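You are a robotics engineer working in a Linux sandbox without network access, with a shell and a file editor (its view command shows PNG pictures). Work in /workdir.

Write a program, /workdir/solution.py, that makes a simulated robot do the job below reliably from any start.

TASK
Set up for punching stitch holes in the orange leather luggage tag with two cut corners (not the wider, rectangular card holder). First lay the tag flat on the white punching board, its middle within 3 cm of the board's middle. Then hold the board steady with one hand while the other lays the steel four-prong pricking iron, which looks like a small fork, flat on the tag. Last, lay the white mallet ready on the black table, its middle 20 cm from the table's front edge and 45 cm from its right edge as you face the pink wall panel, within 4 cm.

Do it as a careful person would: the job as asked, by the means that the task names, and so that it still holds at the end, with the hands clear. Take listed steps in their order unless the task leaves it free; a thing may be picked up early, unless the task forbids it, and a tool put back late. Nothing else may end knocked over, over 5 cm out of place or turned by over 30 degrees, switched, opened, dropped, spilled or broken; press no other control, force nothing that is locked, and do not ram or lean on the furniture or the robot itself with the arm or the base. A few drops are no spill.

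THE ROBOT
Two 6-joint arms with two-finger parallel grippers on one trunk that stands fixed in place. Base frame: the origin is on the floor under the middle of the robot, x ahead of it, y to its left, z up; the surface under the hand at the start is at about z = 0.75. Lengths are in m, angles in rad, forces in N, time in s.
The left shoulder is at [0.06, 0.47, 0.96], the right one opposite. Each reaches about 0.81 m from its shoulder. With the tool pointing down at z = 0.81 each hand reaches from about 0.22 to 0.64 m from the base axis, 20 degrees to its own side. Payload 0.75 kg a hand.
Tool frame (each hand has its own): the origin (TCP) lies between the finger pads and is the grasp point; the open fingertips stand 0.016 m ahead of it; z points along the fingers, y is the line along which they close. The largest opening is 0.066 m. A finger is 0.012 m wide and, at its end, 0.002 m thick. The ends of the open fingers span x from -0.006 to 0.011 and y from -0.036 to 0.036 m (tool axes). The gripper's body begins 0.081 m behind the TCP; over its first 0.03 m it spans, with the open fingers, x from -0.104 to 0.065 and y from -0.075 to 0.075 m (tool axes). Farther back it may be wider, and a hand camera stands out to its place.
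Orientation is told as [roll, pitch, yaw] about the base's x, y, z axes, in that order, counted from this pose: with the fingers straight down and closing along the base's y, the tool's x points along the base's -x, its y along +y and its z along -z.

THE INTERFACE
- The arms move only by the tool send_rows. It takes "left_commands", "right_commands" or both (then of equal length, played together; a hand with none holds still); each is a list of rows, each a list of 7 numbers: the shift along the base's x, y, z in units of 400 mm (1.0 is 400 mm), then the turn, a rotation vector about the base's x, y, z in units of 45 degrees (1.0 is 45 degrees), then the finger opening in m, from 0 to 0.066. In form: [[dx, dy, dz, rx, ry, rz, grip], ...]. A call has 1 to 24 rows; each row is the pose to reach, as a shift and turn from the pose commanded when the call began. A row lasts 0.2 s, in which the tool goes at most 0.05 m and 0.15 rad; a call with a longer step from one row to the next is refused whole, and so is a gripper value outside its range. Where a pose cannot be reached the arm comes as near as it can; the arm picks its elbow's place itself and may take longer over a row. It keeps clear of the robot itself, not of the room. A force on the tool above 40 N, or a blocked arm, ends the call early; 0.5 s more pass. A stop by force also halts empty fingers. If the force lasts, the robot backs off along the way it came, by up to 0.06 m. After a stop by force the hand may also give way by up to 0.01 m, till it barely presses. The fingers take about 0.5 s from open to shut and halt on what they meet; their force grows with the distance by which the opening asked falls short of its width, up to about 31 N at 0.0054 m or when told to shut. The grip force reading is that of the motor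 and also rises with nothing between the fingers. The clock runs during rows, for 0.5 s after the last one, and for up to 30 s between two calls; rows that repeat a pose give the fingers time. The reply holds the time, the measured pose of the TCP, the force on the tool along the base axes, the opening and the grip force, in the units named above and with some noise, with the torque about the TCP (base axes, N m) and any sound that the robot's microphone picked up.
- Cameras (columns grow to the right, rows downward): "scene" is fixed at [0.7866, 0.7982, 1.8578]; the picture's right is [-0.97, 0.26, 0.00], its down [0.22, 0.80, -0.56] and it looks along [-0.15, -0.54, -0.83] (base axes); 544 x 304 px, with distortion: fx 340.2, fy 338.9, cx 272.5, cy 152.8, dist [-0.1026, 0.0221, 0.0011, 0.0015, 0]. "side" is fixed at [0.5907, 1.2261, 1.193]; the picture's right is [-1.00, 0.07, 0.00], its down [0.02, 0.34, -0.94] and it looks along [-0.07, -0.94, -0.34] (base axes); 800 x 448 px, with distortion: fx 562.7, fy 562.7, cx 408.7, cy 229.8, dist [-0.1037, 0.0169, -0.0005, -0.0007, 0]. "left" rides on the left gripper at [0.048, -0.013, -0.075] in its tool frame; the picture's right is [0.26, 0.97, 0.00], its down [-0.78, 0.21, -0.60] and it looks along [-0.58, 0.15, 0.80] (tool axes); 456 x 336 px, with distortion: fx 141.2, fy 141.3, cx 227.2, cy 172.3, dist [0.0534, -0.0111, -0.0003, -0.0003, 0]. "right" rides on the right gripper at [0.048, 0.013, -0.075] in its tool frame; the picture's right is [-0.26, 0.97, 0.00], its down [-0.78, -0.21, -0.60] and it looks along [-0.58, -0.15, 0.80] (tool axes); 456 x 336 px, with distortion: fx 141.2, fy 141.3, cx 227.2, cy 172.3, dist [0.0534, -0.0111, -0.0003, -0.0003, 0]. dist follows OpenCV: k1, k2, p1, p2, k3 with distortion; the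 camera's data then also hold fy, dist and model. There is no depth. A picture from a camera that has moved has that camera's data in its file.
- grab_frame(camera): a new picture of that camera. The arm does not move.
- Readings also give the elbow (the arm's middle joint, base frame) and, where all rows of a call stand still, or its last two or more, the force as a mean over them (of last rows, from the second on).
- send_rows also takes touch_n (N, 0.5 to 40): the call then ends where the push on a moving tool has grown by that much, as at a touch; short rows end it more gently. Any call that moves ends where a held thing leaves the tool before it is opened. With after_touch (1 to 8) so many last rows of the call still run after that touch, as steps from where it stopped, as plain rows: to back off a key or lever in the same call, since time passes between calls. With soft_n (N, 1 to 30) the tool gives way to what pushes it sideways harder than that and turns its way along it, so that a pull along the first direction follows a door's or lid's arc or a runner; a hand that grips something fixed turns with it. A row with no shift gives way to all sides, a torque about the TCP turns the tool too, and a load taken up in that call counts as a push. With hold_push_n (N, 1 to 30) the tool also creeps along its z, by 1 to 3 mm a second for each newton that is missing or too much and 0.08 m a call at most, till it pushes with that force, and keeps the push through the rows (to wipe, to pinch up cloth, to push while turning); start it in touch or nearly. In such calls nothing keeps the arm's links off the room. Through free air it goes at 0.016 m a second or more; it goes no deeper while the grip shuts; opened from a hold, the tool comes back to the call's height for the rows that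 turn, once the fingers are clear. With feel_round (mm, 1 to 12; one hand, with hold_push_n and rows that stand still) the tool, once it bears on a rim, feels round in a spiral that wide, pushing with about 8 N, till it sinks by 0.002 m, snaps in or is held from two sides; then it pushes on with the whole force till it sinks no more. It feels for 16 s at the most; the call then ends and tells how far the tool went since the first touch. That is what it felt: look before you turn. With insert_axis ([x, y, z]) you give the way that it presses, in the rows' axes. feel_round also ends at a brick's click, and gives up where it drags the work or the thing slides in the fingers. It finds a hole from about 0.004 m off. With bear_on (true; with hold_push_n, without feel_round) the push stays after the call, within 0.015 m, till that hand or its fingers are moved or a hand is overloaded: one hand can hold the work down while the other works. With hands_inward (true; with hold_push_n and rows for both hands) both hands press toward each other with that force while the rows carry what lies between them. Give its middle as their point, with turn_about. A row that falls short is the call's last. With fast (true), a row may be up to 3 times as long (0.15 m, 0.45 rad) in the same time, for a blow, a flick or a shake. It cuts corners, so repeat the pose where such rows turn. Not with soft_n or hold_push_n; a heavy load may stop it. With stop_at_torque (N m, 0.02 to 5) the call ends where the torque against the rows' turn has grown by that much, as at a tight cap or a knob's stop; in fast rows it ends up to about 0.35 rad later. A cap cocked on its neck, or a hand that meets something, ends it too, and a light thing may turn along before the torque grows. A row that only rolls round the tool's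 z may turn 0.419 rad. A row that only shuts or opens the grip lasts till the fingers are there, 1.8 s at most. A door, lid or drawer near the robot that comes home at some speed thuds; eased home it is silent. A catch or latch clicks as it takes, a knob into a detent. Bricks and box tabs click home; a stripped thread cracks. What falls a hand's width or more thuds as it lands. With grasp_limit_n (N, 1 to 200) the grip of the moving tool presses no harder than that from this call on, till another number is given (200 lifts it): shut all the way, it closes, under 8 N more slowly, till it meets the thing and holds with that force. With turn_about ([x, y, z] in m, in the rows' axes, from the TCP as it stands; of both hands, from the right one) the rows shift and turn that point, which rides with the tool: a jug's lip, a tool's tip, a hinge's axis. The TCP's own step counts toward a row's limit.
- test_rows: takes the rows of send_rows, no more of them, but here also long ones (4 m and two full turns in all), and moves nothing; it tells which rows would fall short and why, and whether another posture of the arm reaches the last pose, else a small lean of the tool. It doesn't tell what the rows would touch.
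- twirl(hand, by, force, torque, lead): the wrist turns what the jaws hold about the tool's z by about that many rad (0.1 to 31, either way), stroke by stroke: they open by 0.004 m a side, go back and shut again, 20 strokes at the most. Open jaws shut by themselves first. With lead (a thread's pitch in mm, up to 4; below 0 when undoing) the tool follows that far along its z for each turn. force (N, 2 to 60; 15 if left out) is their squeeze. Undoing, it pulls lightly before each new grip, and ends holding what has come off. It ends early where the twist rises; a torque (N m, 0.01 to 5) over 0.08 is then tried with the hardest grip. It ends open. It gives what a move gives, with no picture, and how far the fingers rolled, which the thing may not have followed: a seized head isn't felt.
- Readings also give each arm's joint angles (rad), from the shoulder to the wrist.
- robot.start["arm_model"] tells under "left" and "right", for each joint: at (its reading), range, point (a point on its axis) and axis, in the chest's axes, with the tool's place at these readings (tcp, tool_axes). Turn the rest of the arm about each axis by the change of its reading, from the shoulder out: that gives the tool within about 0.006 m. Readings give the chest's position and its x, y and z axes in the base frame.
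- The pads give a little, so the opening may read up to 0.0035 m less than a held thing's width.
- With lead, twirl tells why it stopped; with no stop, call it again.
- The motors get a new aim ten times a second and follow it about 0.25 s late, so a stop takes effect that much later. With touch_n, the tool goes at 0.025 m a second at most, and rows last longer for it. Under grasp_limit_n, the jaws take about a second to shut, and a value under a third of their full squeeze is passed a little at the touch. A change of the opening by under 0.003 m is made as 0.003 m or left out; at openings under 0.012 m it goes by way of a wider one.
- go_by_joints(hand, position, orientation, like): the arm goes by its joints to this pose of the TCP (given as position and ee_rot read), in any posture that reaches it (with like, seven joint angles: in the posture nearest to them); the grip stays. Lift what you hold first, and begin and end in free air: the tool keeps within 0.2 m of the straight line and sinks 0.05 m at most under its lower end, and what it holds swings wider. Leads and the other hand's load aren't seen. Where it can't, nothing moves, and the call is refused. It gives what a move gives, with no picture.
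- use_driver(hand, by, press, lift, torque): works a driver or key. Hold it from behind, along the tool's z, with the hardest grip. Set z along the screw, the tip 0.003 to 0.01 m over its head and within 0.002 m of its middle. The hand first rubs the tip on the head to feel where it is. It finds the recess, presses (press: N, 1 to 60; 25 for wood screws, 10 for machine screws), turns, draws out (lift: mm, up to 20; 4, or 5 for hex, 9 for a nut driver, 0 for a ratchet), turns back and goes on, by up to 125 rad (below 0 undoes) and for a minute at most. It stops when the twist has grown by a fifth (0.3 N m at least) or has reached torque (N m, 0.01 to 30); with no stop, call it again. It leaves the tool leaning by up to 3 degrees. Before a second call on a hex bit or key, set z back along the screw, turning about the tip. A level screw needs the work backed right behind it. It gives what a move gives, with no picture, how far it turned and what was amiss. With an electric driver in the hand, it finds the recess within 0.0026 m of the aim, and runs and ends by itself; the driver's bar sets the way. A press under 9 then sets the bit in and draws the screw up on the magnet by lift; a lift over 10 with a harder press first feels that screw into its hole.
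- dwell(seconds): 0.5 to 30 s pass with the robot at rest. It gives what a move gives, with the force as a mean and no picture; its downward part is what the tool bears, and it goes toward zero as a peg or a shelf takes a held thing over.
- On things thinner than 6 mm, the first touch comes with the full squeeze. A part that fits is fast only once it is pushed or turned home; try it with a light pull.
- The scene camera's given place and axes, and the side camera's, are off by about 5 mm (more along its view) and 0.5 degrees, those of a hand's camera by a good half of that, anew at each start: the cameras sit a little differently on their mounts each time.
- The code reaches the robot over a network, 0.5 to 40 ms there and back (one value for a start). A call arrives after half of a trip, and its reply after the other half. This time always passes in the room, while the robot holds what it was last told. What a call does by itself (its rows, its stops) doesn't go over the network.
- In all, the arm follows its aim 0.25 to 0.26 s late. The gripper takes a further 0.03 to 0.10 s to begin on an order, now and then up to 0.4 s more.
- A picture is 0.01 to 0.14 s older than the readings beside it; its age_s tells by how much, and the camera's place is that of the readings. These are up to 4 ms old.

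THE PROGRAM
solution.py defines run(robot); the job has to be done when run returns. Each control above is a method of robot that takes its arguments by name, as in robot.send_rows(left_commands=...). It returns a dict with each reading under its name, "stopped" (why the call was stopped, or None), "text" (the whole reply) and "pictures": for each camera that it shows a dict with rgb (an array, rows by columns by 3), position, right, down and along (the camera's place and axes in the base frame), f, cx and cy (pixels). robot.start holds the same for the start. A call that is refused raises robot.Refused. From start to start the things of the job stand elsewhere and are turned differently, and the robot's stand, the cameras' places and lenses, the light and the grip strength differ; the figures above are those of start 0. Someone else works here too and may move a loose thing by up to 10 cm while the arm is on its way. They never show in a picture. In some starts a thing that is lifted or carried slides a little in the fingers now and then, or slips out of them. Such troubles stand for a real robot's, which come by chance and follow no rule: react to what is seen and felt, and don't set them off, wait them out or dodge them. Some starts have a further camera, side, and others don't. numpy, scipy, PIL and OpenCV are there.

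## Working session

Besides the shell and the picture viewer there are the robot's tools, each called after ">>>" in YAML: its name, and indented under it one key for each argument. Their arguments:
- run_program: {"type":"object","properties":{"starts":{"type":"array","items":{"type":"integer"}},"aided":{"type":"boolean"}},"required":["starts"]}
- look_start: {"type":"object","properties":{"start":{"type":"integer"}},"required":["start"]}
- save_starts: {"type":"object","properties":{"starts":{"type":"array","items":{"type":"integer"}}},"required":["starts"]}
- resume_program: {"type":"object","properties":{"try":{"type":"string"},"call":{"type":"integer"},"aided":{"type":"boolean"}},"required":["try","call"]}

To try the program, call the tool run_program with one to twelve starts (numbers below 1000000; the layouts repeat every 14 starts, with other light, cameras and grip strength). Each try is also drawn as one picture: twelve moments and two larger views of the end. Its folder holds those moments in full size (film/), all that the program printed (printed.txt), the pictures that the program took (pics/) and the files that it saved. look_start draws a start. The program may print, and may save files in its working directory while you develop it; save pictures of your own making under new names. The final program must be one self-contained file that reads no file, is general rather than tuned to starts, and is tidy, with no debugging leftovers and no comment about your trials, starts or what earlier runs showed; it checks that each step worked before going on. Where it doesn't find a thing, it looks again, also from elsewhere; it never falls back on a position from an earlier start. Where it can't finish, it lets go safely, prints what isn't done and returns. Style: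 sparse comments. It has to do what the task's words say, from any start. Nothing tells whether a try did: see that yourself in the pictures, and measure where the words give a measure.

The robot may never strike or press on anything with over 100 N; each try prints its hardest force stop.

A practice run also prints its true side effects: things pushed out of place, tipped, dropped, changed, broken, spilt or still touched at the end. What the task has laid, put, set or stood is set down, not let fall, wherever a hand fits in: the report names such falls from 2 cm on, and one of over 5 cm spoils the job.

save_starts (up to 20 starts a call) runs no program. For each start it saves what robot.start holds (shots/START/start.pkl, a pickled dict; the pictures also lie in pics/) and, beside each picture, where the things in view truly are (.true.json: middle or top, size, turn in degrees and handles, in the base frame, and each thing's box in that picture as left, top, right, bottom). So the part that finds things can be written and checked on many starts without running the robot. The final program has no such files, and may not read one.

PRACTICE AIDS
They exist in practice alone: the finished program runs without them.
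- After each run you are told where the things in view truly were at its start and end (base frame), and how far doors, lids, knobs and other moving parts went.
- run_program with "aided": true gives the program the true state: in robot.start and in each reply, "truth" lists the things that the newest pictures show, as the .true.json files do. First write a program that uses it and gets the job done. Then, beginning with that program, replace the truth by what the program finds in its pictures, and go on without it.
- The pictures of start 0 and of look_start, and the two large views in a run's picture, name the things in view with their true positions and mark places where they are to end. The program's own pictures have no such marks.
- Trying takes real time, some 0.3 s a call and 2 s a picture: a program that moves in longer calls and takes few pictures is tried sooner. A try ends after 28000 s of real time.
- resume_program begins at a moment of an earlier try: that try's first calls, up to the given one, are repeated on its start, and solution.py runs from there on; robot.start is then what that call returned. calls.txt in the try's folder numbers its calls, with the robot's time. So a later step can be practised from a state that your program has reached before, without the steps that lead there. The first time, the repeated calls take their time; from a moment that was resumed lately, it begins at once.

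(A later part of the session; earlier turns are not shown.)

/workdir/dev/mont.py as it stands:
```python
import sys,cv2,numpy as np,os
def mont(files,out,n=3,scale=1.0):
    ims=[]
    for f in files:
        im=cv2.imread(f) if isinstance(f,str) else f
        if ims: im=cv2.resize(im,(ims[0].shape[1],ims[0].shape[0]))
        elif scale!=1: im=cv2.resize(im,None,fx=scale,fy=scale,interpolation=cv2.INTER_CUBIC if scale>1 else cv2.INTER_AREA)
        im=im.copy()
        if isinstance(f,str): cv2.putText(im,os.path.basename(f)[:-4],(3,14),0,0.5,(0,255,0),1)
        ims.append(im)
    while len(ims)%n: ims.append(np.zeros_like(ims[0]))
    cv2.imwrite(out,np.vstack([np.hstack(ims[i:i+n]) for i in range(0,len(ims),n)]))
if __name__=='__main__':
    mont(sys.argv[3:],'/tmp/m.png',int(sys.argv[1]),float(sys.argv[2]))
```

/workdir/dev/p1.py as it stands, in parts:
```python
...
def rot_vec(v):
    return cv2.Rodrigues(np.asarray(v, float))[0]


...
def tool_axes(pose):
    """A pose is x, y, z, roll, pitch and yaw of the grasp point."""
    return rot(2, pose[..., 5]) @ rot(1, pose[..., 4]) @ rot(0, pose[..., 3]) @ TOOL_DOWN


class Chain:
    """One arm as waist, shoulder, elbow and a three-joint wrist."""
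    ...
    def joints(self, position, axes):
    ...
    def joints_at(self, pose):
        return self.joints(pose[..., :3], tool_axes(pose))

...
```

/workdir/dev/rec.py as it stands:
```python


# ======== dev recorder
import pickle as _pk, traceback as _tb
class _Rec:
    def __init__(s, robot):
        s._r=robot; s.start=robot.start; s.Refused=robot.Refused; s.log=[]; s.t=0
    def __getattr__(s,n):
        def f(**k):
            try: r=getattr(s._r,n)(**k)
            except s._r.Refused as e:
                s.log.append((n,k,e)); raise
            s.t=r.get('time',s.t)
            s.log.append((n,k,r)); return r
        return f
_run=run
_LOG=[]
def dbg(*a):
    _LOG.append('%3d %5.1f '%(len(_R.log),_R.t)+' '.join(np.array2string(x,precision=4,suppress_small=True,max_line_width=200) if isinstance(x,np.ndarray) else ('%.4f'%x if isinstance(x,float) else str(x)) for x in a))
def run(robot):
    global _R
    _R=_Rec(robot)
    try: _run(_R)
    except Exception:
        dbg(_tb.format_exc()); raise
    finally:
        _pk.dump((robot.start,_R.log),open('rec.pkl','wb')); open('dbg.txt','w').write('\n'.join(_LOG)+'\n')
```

```bash
cd /workdir; tail -n +15 runs/004_start0/dbg.txt; tail -n 22 runs/004_start6/dbg.txt; cd runs/004_start0/pics; python3 /workdir/dev/mont.py 3 1.0 $(ls *right.png | tail -5) $(ls *side.png | tail -1)
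```

```text
 47  71.0 tag [ 0.3299 -0.1647  0.001 ]
 49  74.8   err [ 0.001  -0.     -0.0004 -0.001   0.0084 -0.0043] [2.9 3.3 6.4]
 50  75.5   err [ 0.0019  0.0019  0.0025  0.0049 -0.0036  0.0046] [-8.1 -7.7  3. ]
 51  76.2   err [ 0.0005  0.0012  0.0038  0.006  -0.0056  0.0046] [-11.5 -10.5   1.7]
 53  76.9 tag [ 0.3325 -0.1664 -0.0043]
 54  78.1   err [-0.0025 -0.0037 -0.0032 -0.0111  0.0041 -0.0042] [1.  2.2 6. ]
 55  78.8   err [ 0.0005  0.      0.0006 -0.0063  0.001  -0.0034] [2.9 4.3 5.3]
 56  80.0 touch [ 0.332  -0.1679  0.7768 -0.0024 -0.0008 -0.0077] [ 3.9  4.  -3. ] stopped in row 3 (right hand): the force on the tool changed by as much as was asked; the commanded pose now lies on the row's line, as far along as the tool got
 58  80.9 still [ 0.3304 -0.17    0.7768 -0.0134  0.0063 -0.0076] [-2.1 -2.3 -2.1]
 59  81.6 down [ 0.3305 -0.17    0.7768 -0.0134  0.0063 -0.0076] [-0.8  0.2  0.1]
 60  82.3 down [ 0.3309 -0.1696  0.7769 -0.0114  0.0053 -0.0076] [1.8 1.  1.8]
 61  83.1 down [ 0.3315 -0.1691  0.777  -0.0074  0.0022 -0.0077] [0.4 0.8 3.7]
 62  87.2 grip 0.0000 [ 0.3312 -0.1689  0.7766 -0.0055  0.0032 -0.0067] [1.5 0.5 2.6] None
 64  88.1 up 0.0000 [ 0.3286 -0.1719  0.7767 -0.0205  0.0162 -0.0055] [ 5.6  6.  -9.2] None
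 65  89.0 up 0.0000 [ 0.3274 -0.1731  0.7873 -0.0256  0.02   -0.0067] [ -0.4   0.3 -10.3] None
 66  90.0 up 0.0000 [ 0.3267 -0.1737  0.7988 -0.0288  0.0238 -0.007 ] [ -2.5  -1.8 -10.3] None
 67  90.9 up 0.0000 [ 0.3273 -0.1729  0.8095 -0.029   0.0237 -0.0073] [ -1.5  -1.9 -11.1] None
 68  91.8 up 0.0000 [ 0.3283 -0.172   0.8218 -0.0292  0.0244 -0.0076] [ -0.4  -2.2 -10.1] None
 71  93.0 down 0.0000 [ 0.3334 -0.1662  0.821   0.0039 -0.0065 -0.0069] [3.8 1.9 6.1] None
 72  96.8 touch [ 0.334  -0.1656  0.77    0.0046 -0.0057 -0.0077] [0.  1.7 1.4] stopped in row 16 (right hand): the force on the tool changed by as much as was asked; the commanded pose now lies on the row's line, as far along as the tool got
 73  98.3 open 0.0658 [ 0.3339 -0.1656  0.7701  0.0046 -0.0057 -0.0077] [1.5 1.2 0.8] None
 74 100.0 up 0.0660 [ 0.33   -0.1694  0.8181 -0.0171  0.0145 -0.0066] [-1.4 -1.9 -9.7] None
 47  70.1 tag [ 0.3659 -0.1761 -0.0037]
 49  73.8   err [ 0.0014 -0.0015  0.0003 -0.0045  0.0063 -0.0014] [2.5 3.8 5.7]
 50  74.5   err [ 0.0025  0.003   0.0039  0.0103 -0.0129  0.0059] [-11.4  -9.1   2.4]
 51  75.3   err [ 0.0011  0.0014  0.0046  0.0042 -0.008  -0.0032] [-10.4 -10.2   3.2]
 53  76.1 tag [ 0.366  -0.1763 -0.0049]
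 54  77.2   err [-0.0034 -0.0033 -0.0025 -0.0085  0.0072  0.0042] [3.9 1.3 6.2]
 55  78.0   err [-0.0004 -0.0005  0.0008 -0.0026  0.0022  0.0033] [3.1 2.8 5.5]
 56  79.7 touch [ 0.3645 -0.1776  0.7659 -0.0042  0.0051 -0.0023] [ 6.7  6.6 -3.7] stopped in row 6 (right hand): the force on the tool changed by as much as was asked; the commanded pose now lies on the row's line, as far along as the tool got
 58  80.7 still [ 0.3644 -0.1777  0.7659 -0.0042  0.005  -0.0033] [ 5.8  6.2 -2.7]
 59  81.4 down [ 0.3644 -0.1777  0.7659 -0.0042  0.005  -0.0033] [ 3.3  3.  -0.3]
 60  82.1 down [ 0.3653 -0.1767  0.7658  0.0007  0.001  -0.0032] [5.  4.9 1.1]
 61  82.8 down [ 0.366  -0.176   0.7658  0.0047 -0.002  -0.0032] [2.6 3.2 1.8]
 62  85.0 grip 0.0494 [ 0.3653 -0.176   0.7656  0.0026 -0.0022 -0.0092] [2.  1.1 1.8] None
 64  85.9 up 0.0494 [ 0.3624 -0.1788  0.766  -0.0113  0.012  -0.0094] [ 3.2  5.5 -8.1] None
 65  86.8 up 0.0494 [ 0.3605 -0.1808  0.7752 -0.0202  0.0211 -0.0096] [  0.8  -0.1 -11. ] None
 66  87.8 up 0.0494 [ 0.3604 -0.181   0.7857 -0.0212  0.022  -0.0097] [ -0.8  -1.3 -10.1] None
 67  88.7 up 0.0494 [ 0.3609 -0.1805  0.7982 -0.0212  0.022  -0.0097] [ -1.8  -1.2 -10.2] None
 68  89.6 up 0.0494 [ 0.3612 -0.1803  0.8093 -0.0213  0.022  -0.0098] [ -1.9  -1.  -10. ] None
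 71  90.8 down 0.0494 [ 0.3677 -0.174   0.8095  0.0094 -0.0093 -0.0092] [1.9 2.5 5.4] None
 72  94.3 touch [ 0.3667 -0.1753  0.7656  0.0055 -0.0062 -0.0091] [-3.3 -3.2 -0.7] stopped in row 15 (right hand): the force on the tool changed by as much as was asked; the commanded pose now lies on the row's line, as far along as the tool got
 73  95.6 open 0.0659 [ 0.3667 -0.1752  0.7657  0.0035 -0.0062 -0.0092] [-3.1 -3.6 -0.3] None
 74  97.3 up 0.0659 [ 0.3632 -0.1793  0.813  -0.0183  0.017  -0.0097] [ -0.6  -1.1 -10.4] None
```

View /tmp/m.png

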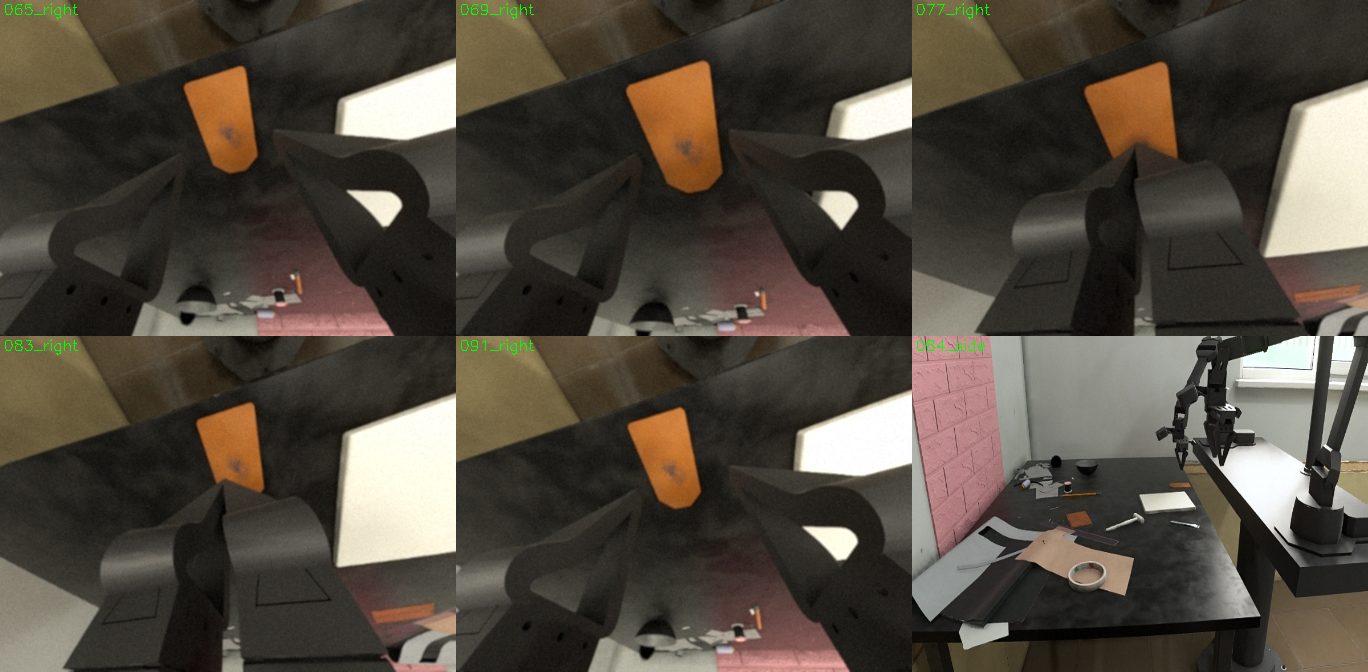

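```bash
cd /workdir
cat > dev/fr2.py <<'E'
import sys; sys.path.insert(0,'/workdir/dev')
exec(open('/workdir/dev/p1.py').read())
import pickle
np.set_printoptions(suppress=True,linewidth=170)
def series(path,h):
    st,log=pickle.load(open(path,'rb'))
    ch=Chain(st['arm_model'][h],np.array(st['chest position']))
    rd=lambda r: np.r_[r[h+'_position'],r[h+'_ee_rot']]
    p=rd(st)[:3]; R=tool_axes(rd(st)); out=[]; qprev=ch.joints(p,R); qm0=qprev
    for n,k,r in log:
        if n!='send_rows' or h+'_commands' not in k: continue
        if r['stopped']: break
        rows=np.array(k[h+'_commands'])
        qs=np.array([ch.joints(p+w[:3]*.4,rot_vec(w[3:6]*np.pi/4)@R) for w in rows])
        p=p+rows[-1,:3]*.4; R=rot_vec(rows[-1,3:6]*np.pi/4)@R
        qm=ch.joints_at(rd(r)); qs=np.vstack([qprev,qs])
        out.append((qs[-1],qm,qs[-1]-qs[max(0,len(qs)-7)],qm-qm0,np.array(r[h+'_contact_force']),np.array(r[h+'_torque']))); qprev=qs[-1]; qm0=qm
    return ch,[np.array(x) for x in zip(*out)]
if __name__=='__main__':
  for path in sys.argv[1:]:
    for h in('left','right'):
        ch,(qc,qm,dq,dm,F,Tq)=series(path,h)
        lag=qc-qm; o=[]
        for j in range(6):
            ok=(abs(dq[:,j])>.02)
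            A=np.c_[np.sign(dq[:,j]),np.ones(len(dq)),np.sin(qm[:,1]),np.sin(qm[:,1]+qm[:,2])][ok][:,:4 if j in(1,2,4) else 2]
            c=np.linalg.lstsq(A,lag[ok,j],rcond=None)[0]; o.append('%s(%.1f)'%((c*1e3).round(0),np.std(A@c-lag[ok,j])*1e3))
        print(h[0],len(qc),' '.join(o))
E
python3 dev/fr2.py runs/004_start0/rec.pkl runs/004_start6/rec.pkl; python3 - <<'E'
import sys; sys.argv=['x']; sys.path.insert(0,'/workdir/dev')
from fr2 import *
ch,(qc,qm,dq,dm,F,Tq)=series('/workdir/runs/004_start6/rec.pkl','right')
for i in range(len(qc)): print(((qc-qm)[i]*1e3).round(0),(dq[i]*1e3).round(0),qm[i].round(1))
E
```

```text
l 13 [ 1. -2.](7.1) [ 24.  87. -65. -75.](9.8) [  19. -591.   21.  616.](17.6) [-0.  3.](16.9) [ -2.  68.   5. -95.](23.0) [ 1. -3.](16.7)
r 19 [1. 0.](7.5) [  21.  115.  -37. -115.](11.1) [  14. -281.   11.  300.](19.7) [ 8. -4.](19.2) [   9.  129.  -10. -146.](18.5) [-1.  0.](14.5)
l 13 [-2. -1.](5.9) [ 11.   7.  -6. -11.](8.3) [  3.  17. -21.  -2.](10.7) [3. 4.](17.2) [  -7. -577.   17.  569.](16.1) [-3. -0.](12.5)
r 19 [ 0. -1.](7.7) [  22.  149.  -39. -153.](10.1) [  12. -324.   13.  347.](15.9) [ 0. -6.](18.0) [  15.  221.  -24. -238.](15.2) [ 0. -0.](14.9)
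[ -2. -13.  16.  -5. -16.  -3.] [-351. -334.  411.   -1.  -84. -350.] [0.2 0.  1.8 0.  1.3 0.2]
[ -8.  -4.  18.  22. -39. -13.] [ 274.  234. -292.  -57.  -88.  846.] [ 0.9  0.6  1.1 -0.2  1.1  2.3]
[ -2.  -7.  13.   0. -15. -11.] [  47. -318.  430.  -61. -197. -486.] [ 1.  -0.3  2.3 -0.3  0.6  1. ]
[  4.  13. -12. -10.  13.   5.] [ 177.  640. -892.  -86.  554. -235.] [ 1.3  0.7  0.9 -0.4  1.4  0.7]
[  7. -16.  10. -12. -20.   9.] [-563. -466.  646.  615. -351. -696.] [ 0.3 -0.1  2.   0.6  0.8 -0.5]
[ 16.   2.  16. -44. -33.  40.] [ 353.  156. -199. -318.   19.  -88.] [ 1.1  0.2  1.6 -0.1  0.9 -0.7]
[ -1. -30.  54.  -4. -57. -23.] [-459.  431. -667.  446.  528. -871.] [ 0.6  0.8  0.7  0.4  1.6 -1.7]
[  5. -46.  43. -21. -46.  12.] [-156. -310.  456. -265. -105.  281.] [ 0.3  0.3  1.5  0.   1.4 -1.3]
[-6. 11. -1. 12. -3.  2.] [ 58.  38. -57.  17.  48. 812.] [ 0.5  0.4  1.3 -0.1  1.5  1.4]
[-10.  -4.  18.  21. -28.  -4.] [ 47.  11. -20.  17.   3. 677.] [ 0.6  0.4  1.3 -0.1  1.6  2.2]
[-14.   9.  18.  14. -27. -11.] [-174.   91.  146. -117. -258. -124.] [ 0.4  0.5  1.4 -0.2  1.3  2.1]
[  3. -23.  13.  -2.  -1.  -8.] [  79.  -96.   18.   60.   52. -539.] [0.6 0.3 1.5 0.  1.4 0.6]
[ 1. 26. -5.  0. -3.  3.] [ 136.  272.   78.   -5. -374.  129.] [ 0.8  0.5  1.6 -0.   1.   0.8]
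[ -4.  32. -19.   2.  12.  -3.] [  -3.  147.    9.    5. -128.    7.] [0.8 0.7 1.6 0.  0.9 0.8]
[ -2.  26. -24.  -0.   6.  -5.] [-5.  4. -7.  1. 11. -5.] [0.8 0.7 1.6 0.  0.9 0.8]
[ -1.  25. -24.  -4.  -1.   2.] [  2.   1.  -3.  -2. -15.  -3.] [0.8 0.7 1.6 0.  0.9 0.8]
[  0.  25. -24.  -1.   5.   3.] [ 2.  0. -0. -3. -9.  7.] [ 0.8  0.7  1.6 -0.   0.9  0.8]
[  1.  25. -14.  -2.   6.   0.] [  0.  66.  10.   3. -70.   2.] [0.8 0.7 1.6 0.  0.8 0.8]
[  1.  24. -15.  -3.  12.  -3.] [ 0. -0. 12. -2. -1. -3.] [0.8 0.7 1.6 0.  0.8 0.8]
```

```bash
cd /workdir && wc -l dev/*.py && cat dev/p1.py
```

```text
   55 dev/cal1.py
   26 dev/cal2.py
   38 dev/cal3.py
   14 dev/fr.py
   28 dev/fr2.py
   35 dev/geo.py
   17 dev/kin.py
   14 dev/mont.py
  364 dev/p1.py
   68 dev/p2.py
   95 dev/p3.py
   27 dev/rec.py
   14 dev/t1.py
   49 dev/t2.py
   16 dev/t3.py
   55 dev/x1.py
  915 total
"""Set up a leather tag, a pricking iron and a mallet for punching stitch holes."""
import cv2
import numpy as np
from scipy.ndimage import map_coordinates
from scipy.spatial.transform import Rotation

TABLE_Z = 0.75
OPEN = 0.066
UP = np.array([0.0, 0.0, 1.0])
TOOL_DOWN = np.diag([-1.0, 1.0, -1.0])
SHELF_LOW = np.array([-0.30, -0.60, 0.778])     # the plate that carries the arms
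SHELF_HIGH = np.array([0.18, 0.60, 0.836])


class Trouble(Exception):
    """A step cannot be finished."""


# ---------------------------------------------------------------- geometry

def rot(axis, angle):
    """Rotation matrices about the x, y or z axis (0, 1, 2); angle may be an array."""
    m = np.zeros(np.shape(angle) + (3, 3))
    i, j = (axis + 1) % 3, (axis + 2) % 3
    m[..., axis, axis] = 1
    m[..., i, i] = m[..., j, j] = np.cos(angle)
    m[..., j, i] = np.sin(angle)
    m[..., i, j] = -m[..., j, i]
    return m


def rot_vec(v):
    return cv2.Rodrigues(np.asarray(v, float))[0]


def wrap(a, period=2 * np.pi):
    return (a + period / 2) % period - period / 2


def heading(a):
    return np.stack([np.cos(a), np.sin(a)], -1)


def turn(points, a):
    return np.asarray(points) @ rot(2, a)[:2, :2].T


def to_world(place, points):
    return turn(points, place[2]) + place[:2]


def to_local(place, points):
    return turn(np.asarray(points) - place[:2], -place[2])


def at_height(points, z):
    return np.concatenate([points, np.broadcast_to(z, points.shape[:-1])[..., None]], -1)


def norm(v):
    return np.linalg.norm(v, axis=-1)


def box_distance(offsets, half_size):
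    d = np.abs(offsets) - half_size
    return norm(np.maximum(d, 0)) + np.minimum(d.max(-1), 0)


def tool_axes(pose):
    """A pose is x, y, z, roll, pitch and yaw of the grasp point."""
    return rot(2, pose[..., 5]) @ rot(1, pose[..., 4]) @ rot(0, pose[..., 3]) @ TOOL_DOWN


class Chain:
    """One arm as waist, shoulder, elbow and a three-joint wrist."""

    def __init__(self, model, chest):
        points = np.array(model["point"])
        self.shoulder = points[1] + chest
        self.upper = np.linalg.norm(points[3] - points[1])
        self.fore = np.linalg.norm(points[5] - points[3])
        self.hand = np.linalg.norm(np.array(model["tcp"]) - points[5])

    def joints(self, position, axes):
        w = position - self.hand * axes[..., 2] - self.shoulder
        a, b = self.upper, self.fore
        elbow = np.arccos(np.clip((norm(w) ** 2 - a * a - b * b) / (2 * a * b), -1, 1))
        lift = np.arctan2(norm(w[..., :2]), w[..., 2]) - np.arctan2(b * np.sin(elbow), a + b * np.cos(elbow))
        waist = np.arctan2(w[..., 1], w[..., 0])
        m = rot(1, -lift - elbow) @ rot(2, -waist) @ axes
        return np.stack([waist, lift, elbow, np.arctan2(m[..., 1, 2], m[..., 0, 2]),
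                         np.arccos(np.clip(m[..., 2, 2], -1, 1)), np.arctan2(m[..., 2, 1], -m[..., 2, 0])], -1)

    def joints_at(self, pose):
        return self.joints(pose[..., :3], tool_axes(pose))

    def forward(self, q):
        """Tool position and axes, then each joint's axis and a point on it."""
        upper = rot(2, q[..., 0]) @ rot(1, q[..., 1])
        fore = upper @ rot(1, q[..., 2])
        rolled = fore @ rot(2, q[..., 3])
        axes = rolled @ rot(1, q[..., 4]) @ rot(2, q[..., 5])
        elbow = self.shoulder + self.upper * upper[..., 2]
        wrist = elbow + self.fore * fore[..., 2]
        return (wrist + self.hand * axes[..., 2], axes,
                [UP, upper[..., 1], upper[..., 1], fore[..., 2], rolled[..., 1], axes[..., 2]],
                [self.shoulder, self.shoulder, elbow, wrist, wrist, wrist])

    def pose(self, q):
        position, axes = self.forward(q)[:2]
        return np.concatenate([position, Rotation.from_matrix(axes @ TOOL_DOWN).as_euler("xyz")], -1)


# ---------------------------------------------------------------- things

class Shape:
    """A thing's outline, symmetric about its x axis; sizes are given in mm."""

    def __init__(self, name, half, top, rim, step, channel, period=2 * np.pi):
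        half = np.array(half, float) / 1000
        self.name, self.channel, self.period = name, channel, period
        self.top, self.rim = top / 1000, rim / 1000
        self.corners = np.vstack([half, half[::-1] * [1, -1]])
        self.half_size = half.max(0)
        points, normals = [], []
        for a, b in zip(self.corners, np.roll(self.corners, -1, 0)):
            length = np.linalg.norm(b - a)
            n = int(round(1000 * length / step))
            for i in range(n):
                points.append(a + (b - a) * (i + 0.5) / n)
                normals.append(np.array([b[1] - a[1], a[0] - b[0]]) / length)
        self.points, self.normals = np.array(points), np.array(normals)


BOARD = Shape("board", [(100, 75), (-100, 75)], 11.5, 11, 12, "white", np.pi)
TAG = Shape("tag", [(47.5, 10), (32.5, 25), (-47.5, 25)], 2.8, 2.5, 6, "orange")
IRON = Shape("pricking iron", [(52.5, 3.7), (-20, 3.7), (-29, 7), (-51, 7)], 5, 3.5, 4.5, "white")
MALLET = Shape("mallet", [(72, 4), (60, 5.2), (30, 5.6), (20, 4.6), (-20, 6.2), (-55, 4.4), (-55, 25), (-72.5, 25)],
               17, 7.5, 7, "white")
TABLE = Shape("table", [(440, 610), (-440, 610)], 0, 0, 20, "dark", np.pi)


# ---------------------------------------------------------------- seeing

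class Camera:
    """A camera and the estimated errors of its mount and of the arm that carries it."""

    def __init__(self, name, picture, chain=None, position=np.zeros(3), axes=np.eye(3)):
        self.name, self.chain = name, chain
        self.mount = axes.T @ (np.array(picture["position"]) - position)
        self.mount_axes = axes.T @ picture_axes(picture)
        if chain:
            self.sigma = np.r_[np.radians([1.2, 1.2, 1.5, 3, 1.5, 3]), [0.003] * 3, [0.005] * 3, 0.7]
        else:
            self.sigma = np.r_[[1e-6] * 6, [0.006] * 3, [0.009] * 3, 0.5]
        self.error = np.zeros(13)       # joint offsets, mount shift, mount turn, edge bias in pixels
        self.fits = 0


def picture_axes(picture):
    u, _, vt = np.linalg.svd(np.array([picture["right"], picture["down"], picture["along"]], float).T)
    return u @ vt


class View:
    """One picture, with the pose of its camera as corrected so far."""

    PLAY = np.radians([0.15, 0.2, 0.25, 0.5, 0.4, 0.5])     # joint error from one posture to the next

    def __init__(self, camera, picture, gap=OPEN):
        self.camera, self.gap = camera, gap
        self.focal = np.array([picture["f"], picture.get("fy", picture["f"])])
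        self.centre = np.array([picture["cx"], picture["cy"]])
        self.dist = np.array(picture.get("dist", np.zeros(5)), float)
        rgb = cv2.GaussianBlur(np.asarray(picture["rgb"], np.float32), (0, 0), 0.5)
        self.channels = {"white": rgb.min(-1), "orange": rgb[..., 0] - rgb[..., 2], "dark": -rgb.max(-1)}
        self.size = np.array(rgb.shape[1::-1])
        self.play = np.zeros(6)
        self.free = np.ones(rgb.shape[:2], np.uint8)
        if camera.chain:
            axes = picture_axes(picture) @ camera.mount_axes.T
            self.q = camera.chain.joints(np.array(picture["position"]) - axes @ camera.mount, axes)
            self.mask_fingers()
        self.update()

    def mask_fingers(self):
        outline = np.array([(-0.007, -0.001, 0.017), (0.009, -0.001, 0.017), (0.009, 0.004, 0.017),
                            (-0.007, 0.004, 0.017), (-0.018, -0.001, -0.050), (0.018, -0.001, -0.050),
                            (0.019, 0.040, -0.045), (0.019, 0.045, -0.065), (-0.020, 0.045, -0.075),
                            (-0.018, -0.001, -0.080)])
        self.position, self.axes = self.camera.mount, self.camera.mount_axes
        for side in (-1, 1):
            pixels = self.project((outline + [0, self.gap / 2, 0]) * [1, side, 1])[0]
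            cv2.fillConvexPoly(self.free, cv2.convexHull(pixels.astype(np.int32)), 0)
        self.free = cv2.erode(self.free, np.ones((5, 5), np.uint8))
        self.free[-40:] = 0

    def update(self):
        camera = self.camera
        tool, axes = np.zeros(3), np.eye(3)
        if camera.chain:
            tool, axes, self.joint_axes, self.joint_points = camera.chain.forward(
                self.q + camera.error[:6] + self.play)
        self.tool, self.tool_axes = tool, axes
        self.position = tool + axes @ (camera.mount + camera.error[6:9])
        self.axes = axes @ rot_vec(camera.error[9:12]) @ camera.mount_axes

    def project(self, points):
        local = (points - self.position) @ self.axes
        depth = np.maximum(local[..., 2], 1e-4)
        x, y = local[..., 0] / depth, local[..., 1] / depth
        r2 = x * x + y * y
        ahead = r2 < (4.0 if self.camera.chain else 1.5)
        r2 = np.minimum(r2, 4.0)
        k1, k2, p1, p2, k3 = self.dist
        gain = 1 + r2 * (k1 + r2 * (k2 + r2 * k3))
        x, y = np.clip(x, -20, 20), np.clip(y, -20, 20)
        bent = np.stack([x * gain + 2 * p1 * x * y + p2 * (r2 + 2 * x * x),
                         y * gain + p1 * (r2 + 2 * y * y) + 2 * p2 * x * y], -1)
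        return bent * self.focal + self.centre, ahead

    def sample(self, channel, points):
        """The channel's values at points of the room, and which of those are in sight."""
        pixels, seen = self.project(points)
        seen &= ((pixels > 1) & (pixels < self.size - 2)).all(-1)
        pixels = np.clip(pixels, 0, self.size - 1)
        seen &= self.free[pixels[..., 1].astype(int), pixels[..., 0].astype(int)] > 0
        for z in (SHELF_LOW[2], SHELF_HIGH[2]):
            share = (z - points[..., 2:]) / (self.position[2] - points[..., 2:])
            cross = points[..., :2] + share * (self.position[:2] - points[..., :2])
            seen &= ~((cross > SHELF_LOW[:2]) & (cross < SHELF_HIGH[:2] + 0.004)).all(-1)
        return map_coordinates(self.channels[channel], [pixels[..., 1], pixels[..., 0]], order=1), seen

    def pixel_size(self, points, normals):
        """Metres along each normal that shift an edge by one pixel."""
        here = self.project(points)[0]
        across = self.project(points + 0.001 * at_height(normals, 0.0))[0] - here
        along = self.project(points + 0.001 * at_height(turn(normals, np.pi / 2), 0.0))[0] - here
        area = np.abs(across[:, 0] * along[:, 1] - across[:, 1] * along[:, 0])
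        return np.clip(0.001 * np.linalg.norm(along, axis=1) / (area + 1e-9), 1e-4, 0.03)


class Sighting:
    """The edge points of one thing in one view."""

    def __init__(self, view, shape, place, floor):
        self.view, self.shape, self.floor = view, shape, floor
        self.place = np.array(place, float)

    def find_edges(self, reach):
        view, shape = self.view, self.shape
        normals = turn(shape.normals, self.place[2])
        points = at_height(to_world(self.place, shape.points), self.floor + shape.rim)
        scale = view.pixel_size(points, normals)
        steps = np.arange(-reach - 1, reach + 1.01, 0.5)
        lines = points[:, None] + at_height(normals * scale[:, None], 0.0)[:, None] * steps[:, None]
        values, seen = view.sample(shape.channel, lines)
        seen = seen[:, np.abs(steps) <= 2.5].all(1)
        drop = values[:, :-4] - values[:, 4:]
        steps = steps[2:-2]
        best = np.argmax(drop * (1 - 0.3 * np.abs(steps) / reach), 1)
        peak = drop[np.arange(len(best)), best]
        weight = np.maximum(drop - 0.6 * peak[:, None], 0) * (np.abs(steps - steps[best][:, None]) <= 1.5)
        shift = weight @ steps / (weight.sum(1) + 1e-9)
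        keep = seen & (peak > max(12.0, 0.2 * np.percentile(peak[seen], 75) if seen.any() else 0))
        self.in_sight = seen
        self.index, self.scale = np.flatnonzero(keep), scale[keep]
        edge = (points + at_height(normals * (scale * shift)[:, None], 0.0))[keep]
        self.rays = (edge - view.position) @ view.axes
        # Where a side face shows, the edge lies somewhere between the face's top and foot.
        slant = np.maximum(((view.position - edge)[:, :2] * normals[keep]).sum(1), 0) / (view.position[2] - self.floor)
        face = shape.rim * (slant > 0) if shape is BOARD else np.zeros(len(edge))
        self.height = self.floor + shape.rim - 0.4 * face
        self.sigma = np.sqrt((0.6 * self.scale) ** 2 + (0.6 * face * slant) ** 2 + 0.0005 ** 2)

    def residuals(self, place):
        """Misfits across the outline, with their slopes by the thing's place and by the camera's errors."""
        view, shape = self.view, self.shape
        rays = self.rays @ view.axes.T
        hit = view.position + rays * ((self.height - view.position[2]) / rays[:, 2])[:, None]
        normals = turn(shape.normals[self.index], place[2])
        misfit = ((hit[:, :2] - to_world(place, shape.points[self.index])) * normals).sum(1)
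        arm = hit[:, :2] - place[:2]
        by_place = -np.c_[normals, arm[:, 0] * normals[:, 1] - arm[:, 1] * normals[:, 0]]
        slope = np.c_[normals, -(rays[:, :2] * normals).sum(1) / rays[:, 2]]
        by_camera = np.zeros((len(hit), 13))
        if view.camera.chain:
            by_camera[:, :6] = (np.cross(view.joint_axes, hit[:, None] - np.array(view.joint_points)) * slope[:, None]).sum(-1)
        by_camera[:, 6:9] = slope @ view.tool_axes
        by_camera[:, 9:12] = np.cross(hit - view.position, slope) @ view.tool_axes
        if shape is BOARD:
            by_camera[:, 12] = -self.scale
            misfit = misfit - view.camera.error[12] * self.scale
        return misfit / self.sigma, by_place / self.sigma[:, None], by_camera / self.sigma[:, None]

    def refine(self, reaches):
        """Fit the outline to the edges, letting the camera's pose give a little."""
        camera = self.view.camera
        give = np.r_[0.05, 0.05, 0.3, camera.sigma[:6] if self.shape is BOARD and camera.fits < 3 else [1e-4] * 6]
        saved = self.view.play.copy()
        for reach in reaches:
            self.find_edges(reach)
            if len(self.index) < 8:
                self.support = self.visible = 0.0
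                break
            for _ in range(3):
                r, by_place, by_camera = self.residuals(self.place)
                jac = np.c_[by_place, by_camera[:, :6]]
                w = 1 / (1 + (r / reach) ** 2)
                step = np.linalg.solve(jac.T * w @ jac + np.diag(give ** -2),
                                       -jac.T @ (w * r) - np.r_[0, 0, 0, self.view.play] / give ** 2)
                self.place += step[:3]
                self.view.play += step[3:]
                self.view.update()
        else:
            self.visible = self.in_sight.mean()
            self.support = (np.abs(self.residuals(self.place)[0]) < 2.2).sum() / self.in_sight.sum()
        self.view.play = saved
        self.view.update()


def candidates(view, shape, floor, centre, radius, yaws=None, least=0.55):
    """Places within radius of centre where the picture's edges agree best with the outline."""
    cell = 0.004 if shape is BOARD else 0.002
    margin = int(np.linalg.norm(shape.half_size) / cell) + 2
    n = int(radius / cell) + margin
    ticks = np.arange(-n, n + 1) * cell
    grid = np.stack(np.meshgrid(ticks, ticks, indexing="ij"), -1) + centre
    points = at_height(grid, floor + shape.rim)
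    image, seen = view.sample(shape.channel, points)
    sight = view.position - points
    seen &= sight[..., 2] > 0.4 * np.linalg.norm(sight, axis=-1)
    gx, gy = np.gradient(cv2.GaussianBlur(image, (0, 0), 0.8))
    norm = -1.0 * seen / (np.hypot(gx, gy) + 8)
    gx, gy = (gx * norm).astype(np.float32).ravel(), (gy * norm).astype(np.float32).ravel()

    likely = np.linalg.norm(grid - centre, axis=-1) <= radius
    if yaws is None:
        yaws = np.arange(0, shape.period, np.radians(4))
        if shape is BOARD:
            likely &= cv2.blur(1.0 * (image > 100), (21, 21)) > 0.5
        elif shape is TAG:
            likely &= cv2.blur(1.0 * (image > 45), (15, 15)) > 0.5
        else:
            likely &= seen & (cv2.morphologyEx(image, cv2.MORPH_TOPHAT, np.ones((11, 11), np.uint8)) > 25)
    if shape in (BOARD, TAG):
        likely[::2] = likely[:, ::2] = False
    cells = np.flatnonzero(likely)
    if not len(cells):
        return []
    scores = np.empty((len(yaws), len(cells)), np.float32)
    for k, yaw in enumerate(yaws):
        index = cells[:, None] + np.rint(turn(shape.points, yaw) / cell).astype(int) @ [len(ticks), 1]
        normals = turn(shape.normals, yaw).astype(np.float32)
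        count = np.maximum(seen.ravel()[index].sum(1), least * len(normals))
        scores[k] = (gx[index] @ normals[:, 0] + gy[index] @ normals[:, 1]) / count
    spots = grid.reshape(-1, 2)[cells]
    found = []
    while len(found) < 4 and scores.max() > max(0.22, 0.7 * found[0][0] if found else 0):
        k, i = np.unravel_index(scores.argmax(), scores.shape)
        found.append((scores[k, i], np.r_[spots[i], yaws[k]]))
        scores[np.ix_(np.abs(wrap(yaws - yaws[k], shape.period)) < 0.4,
                      np.linalg.norm(spots - spots[i], axis=1) < 0.02)] = 0
    return found
```

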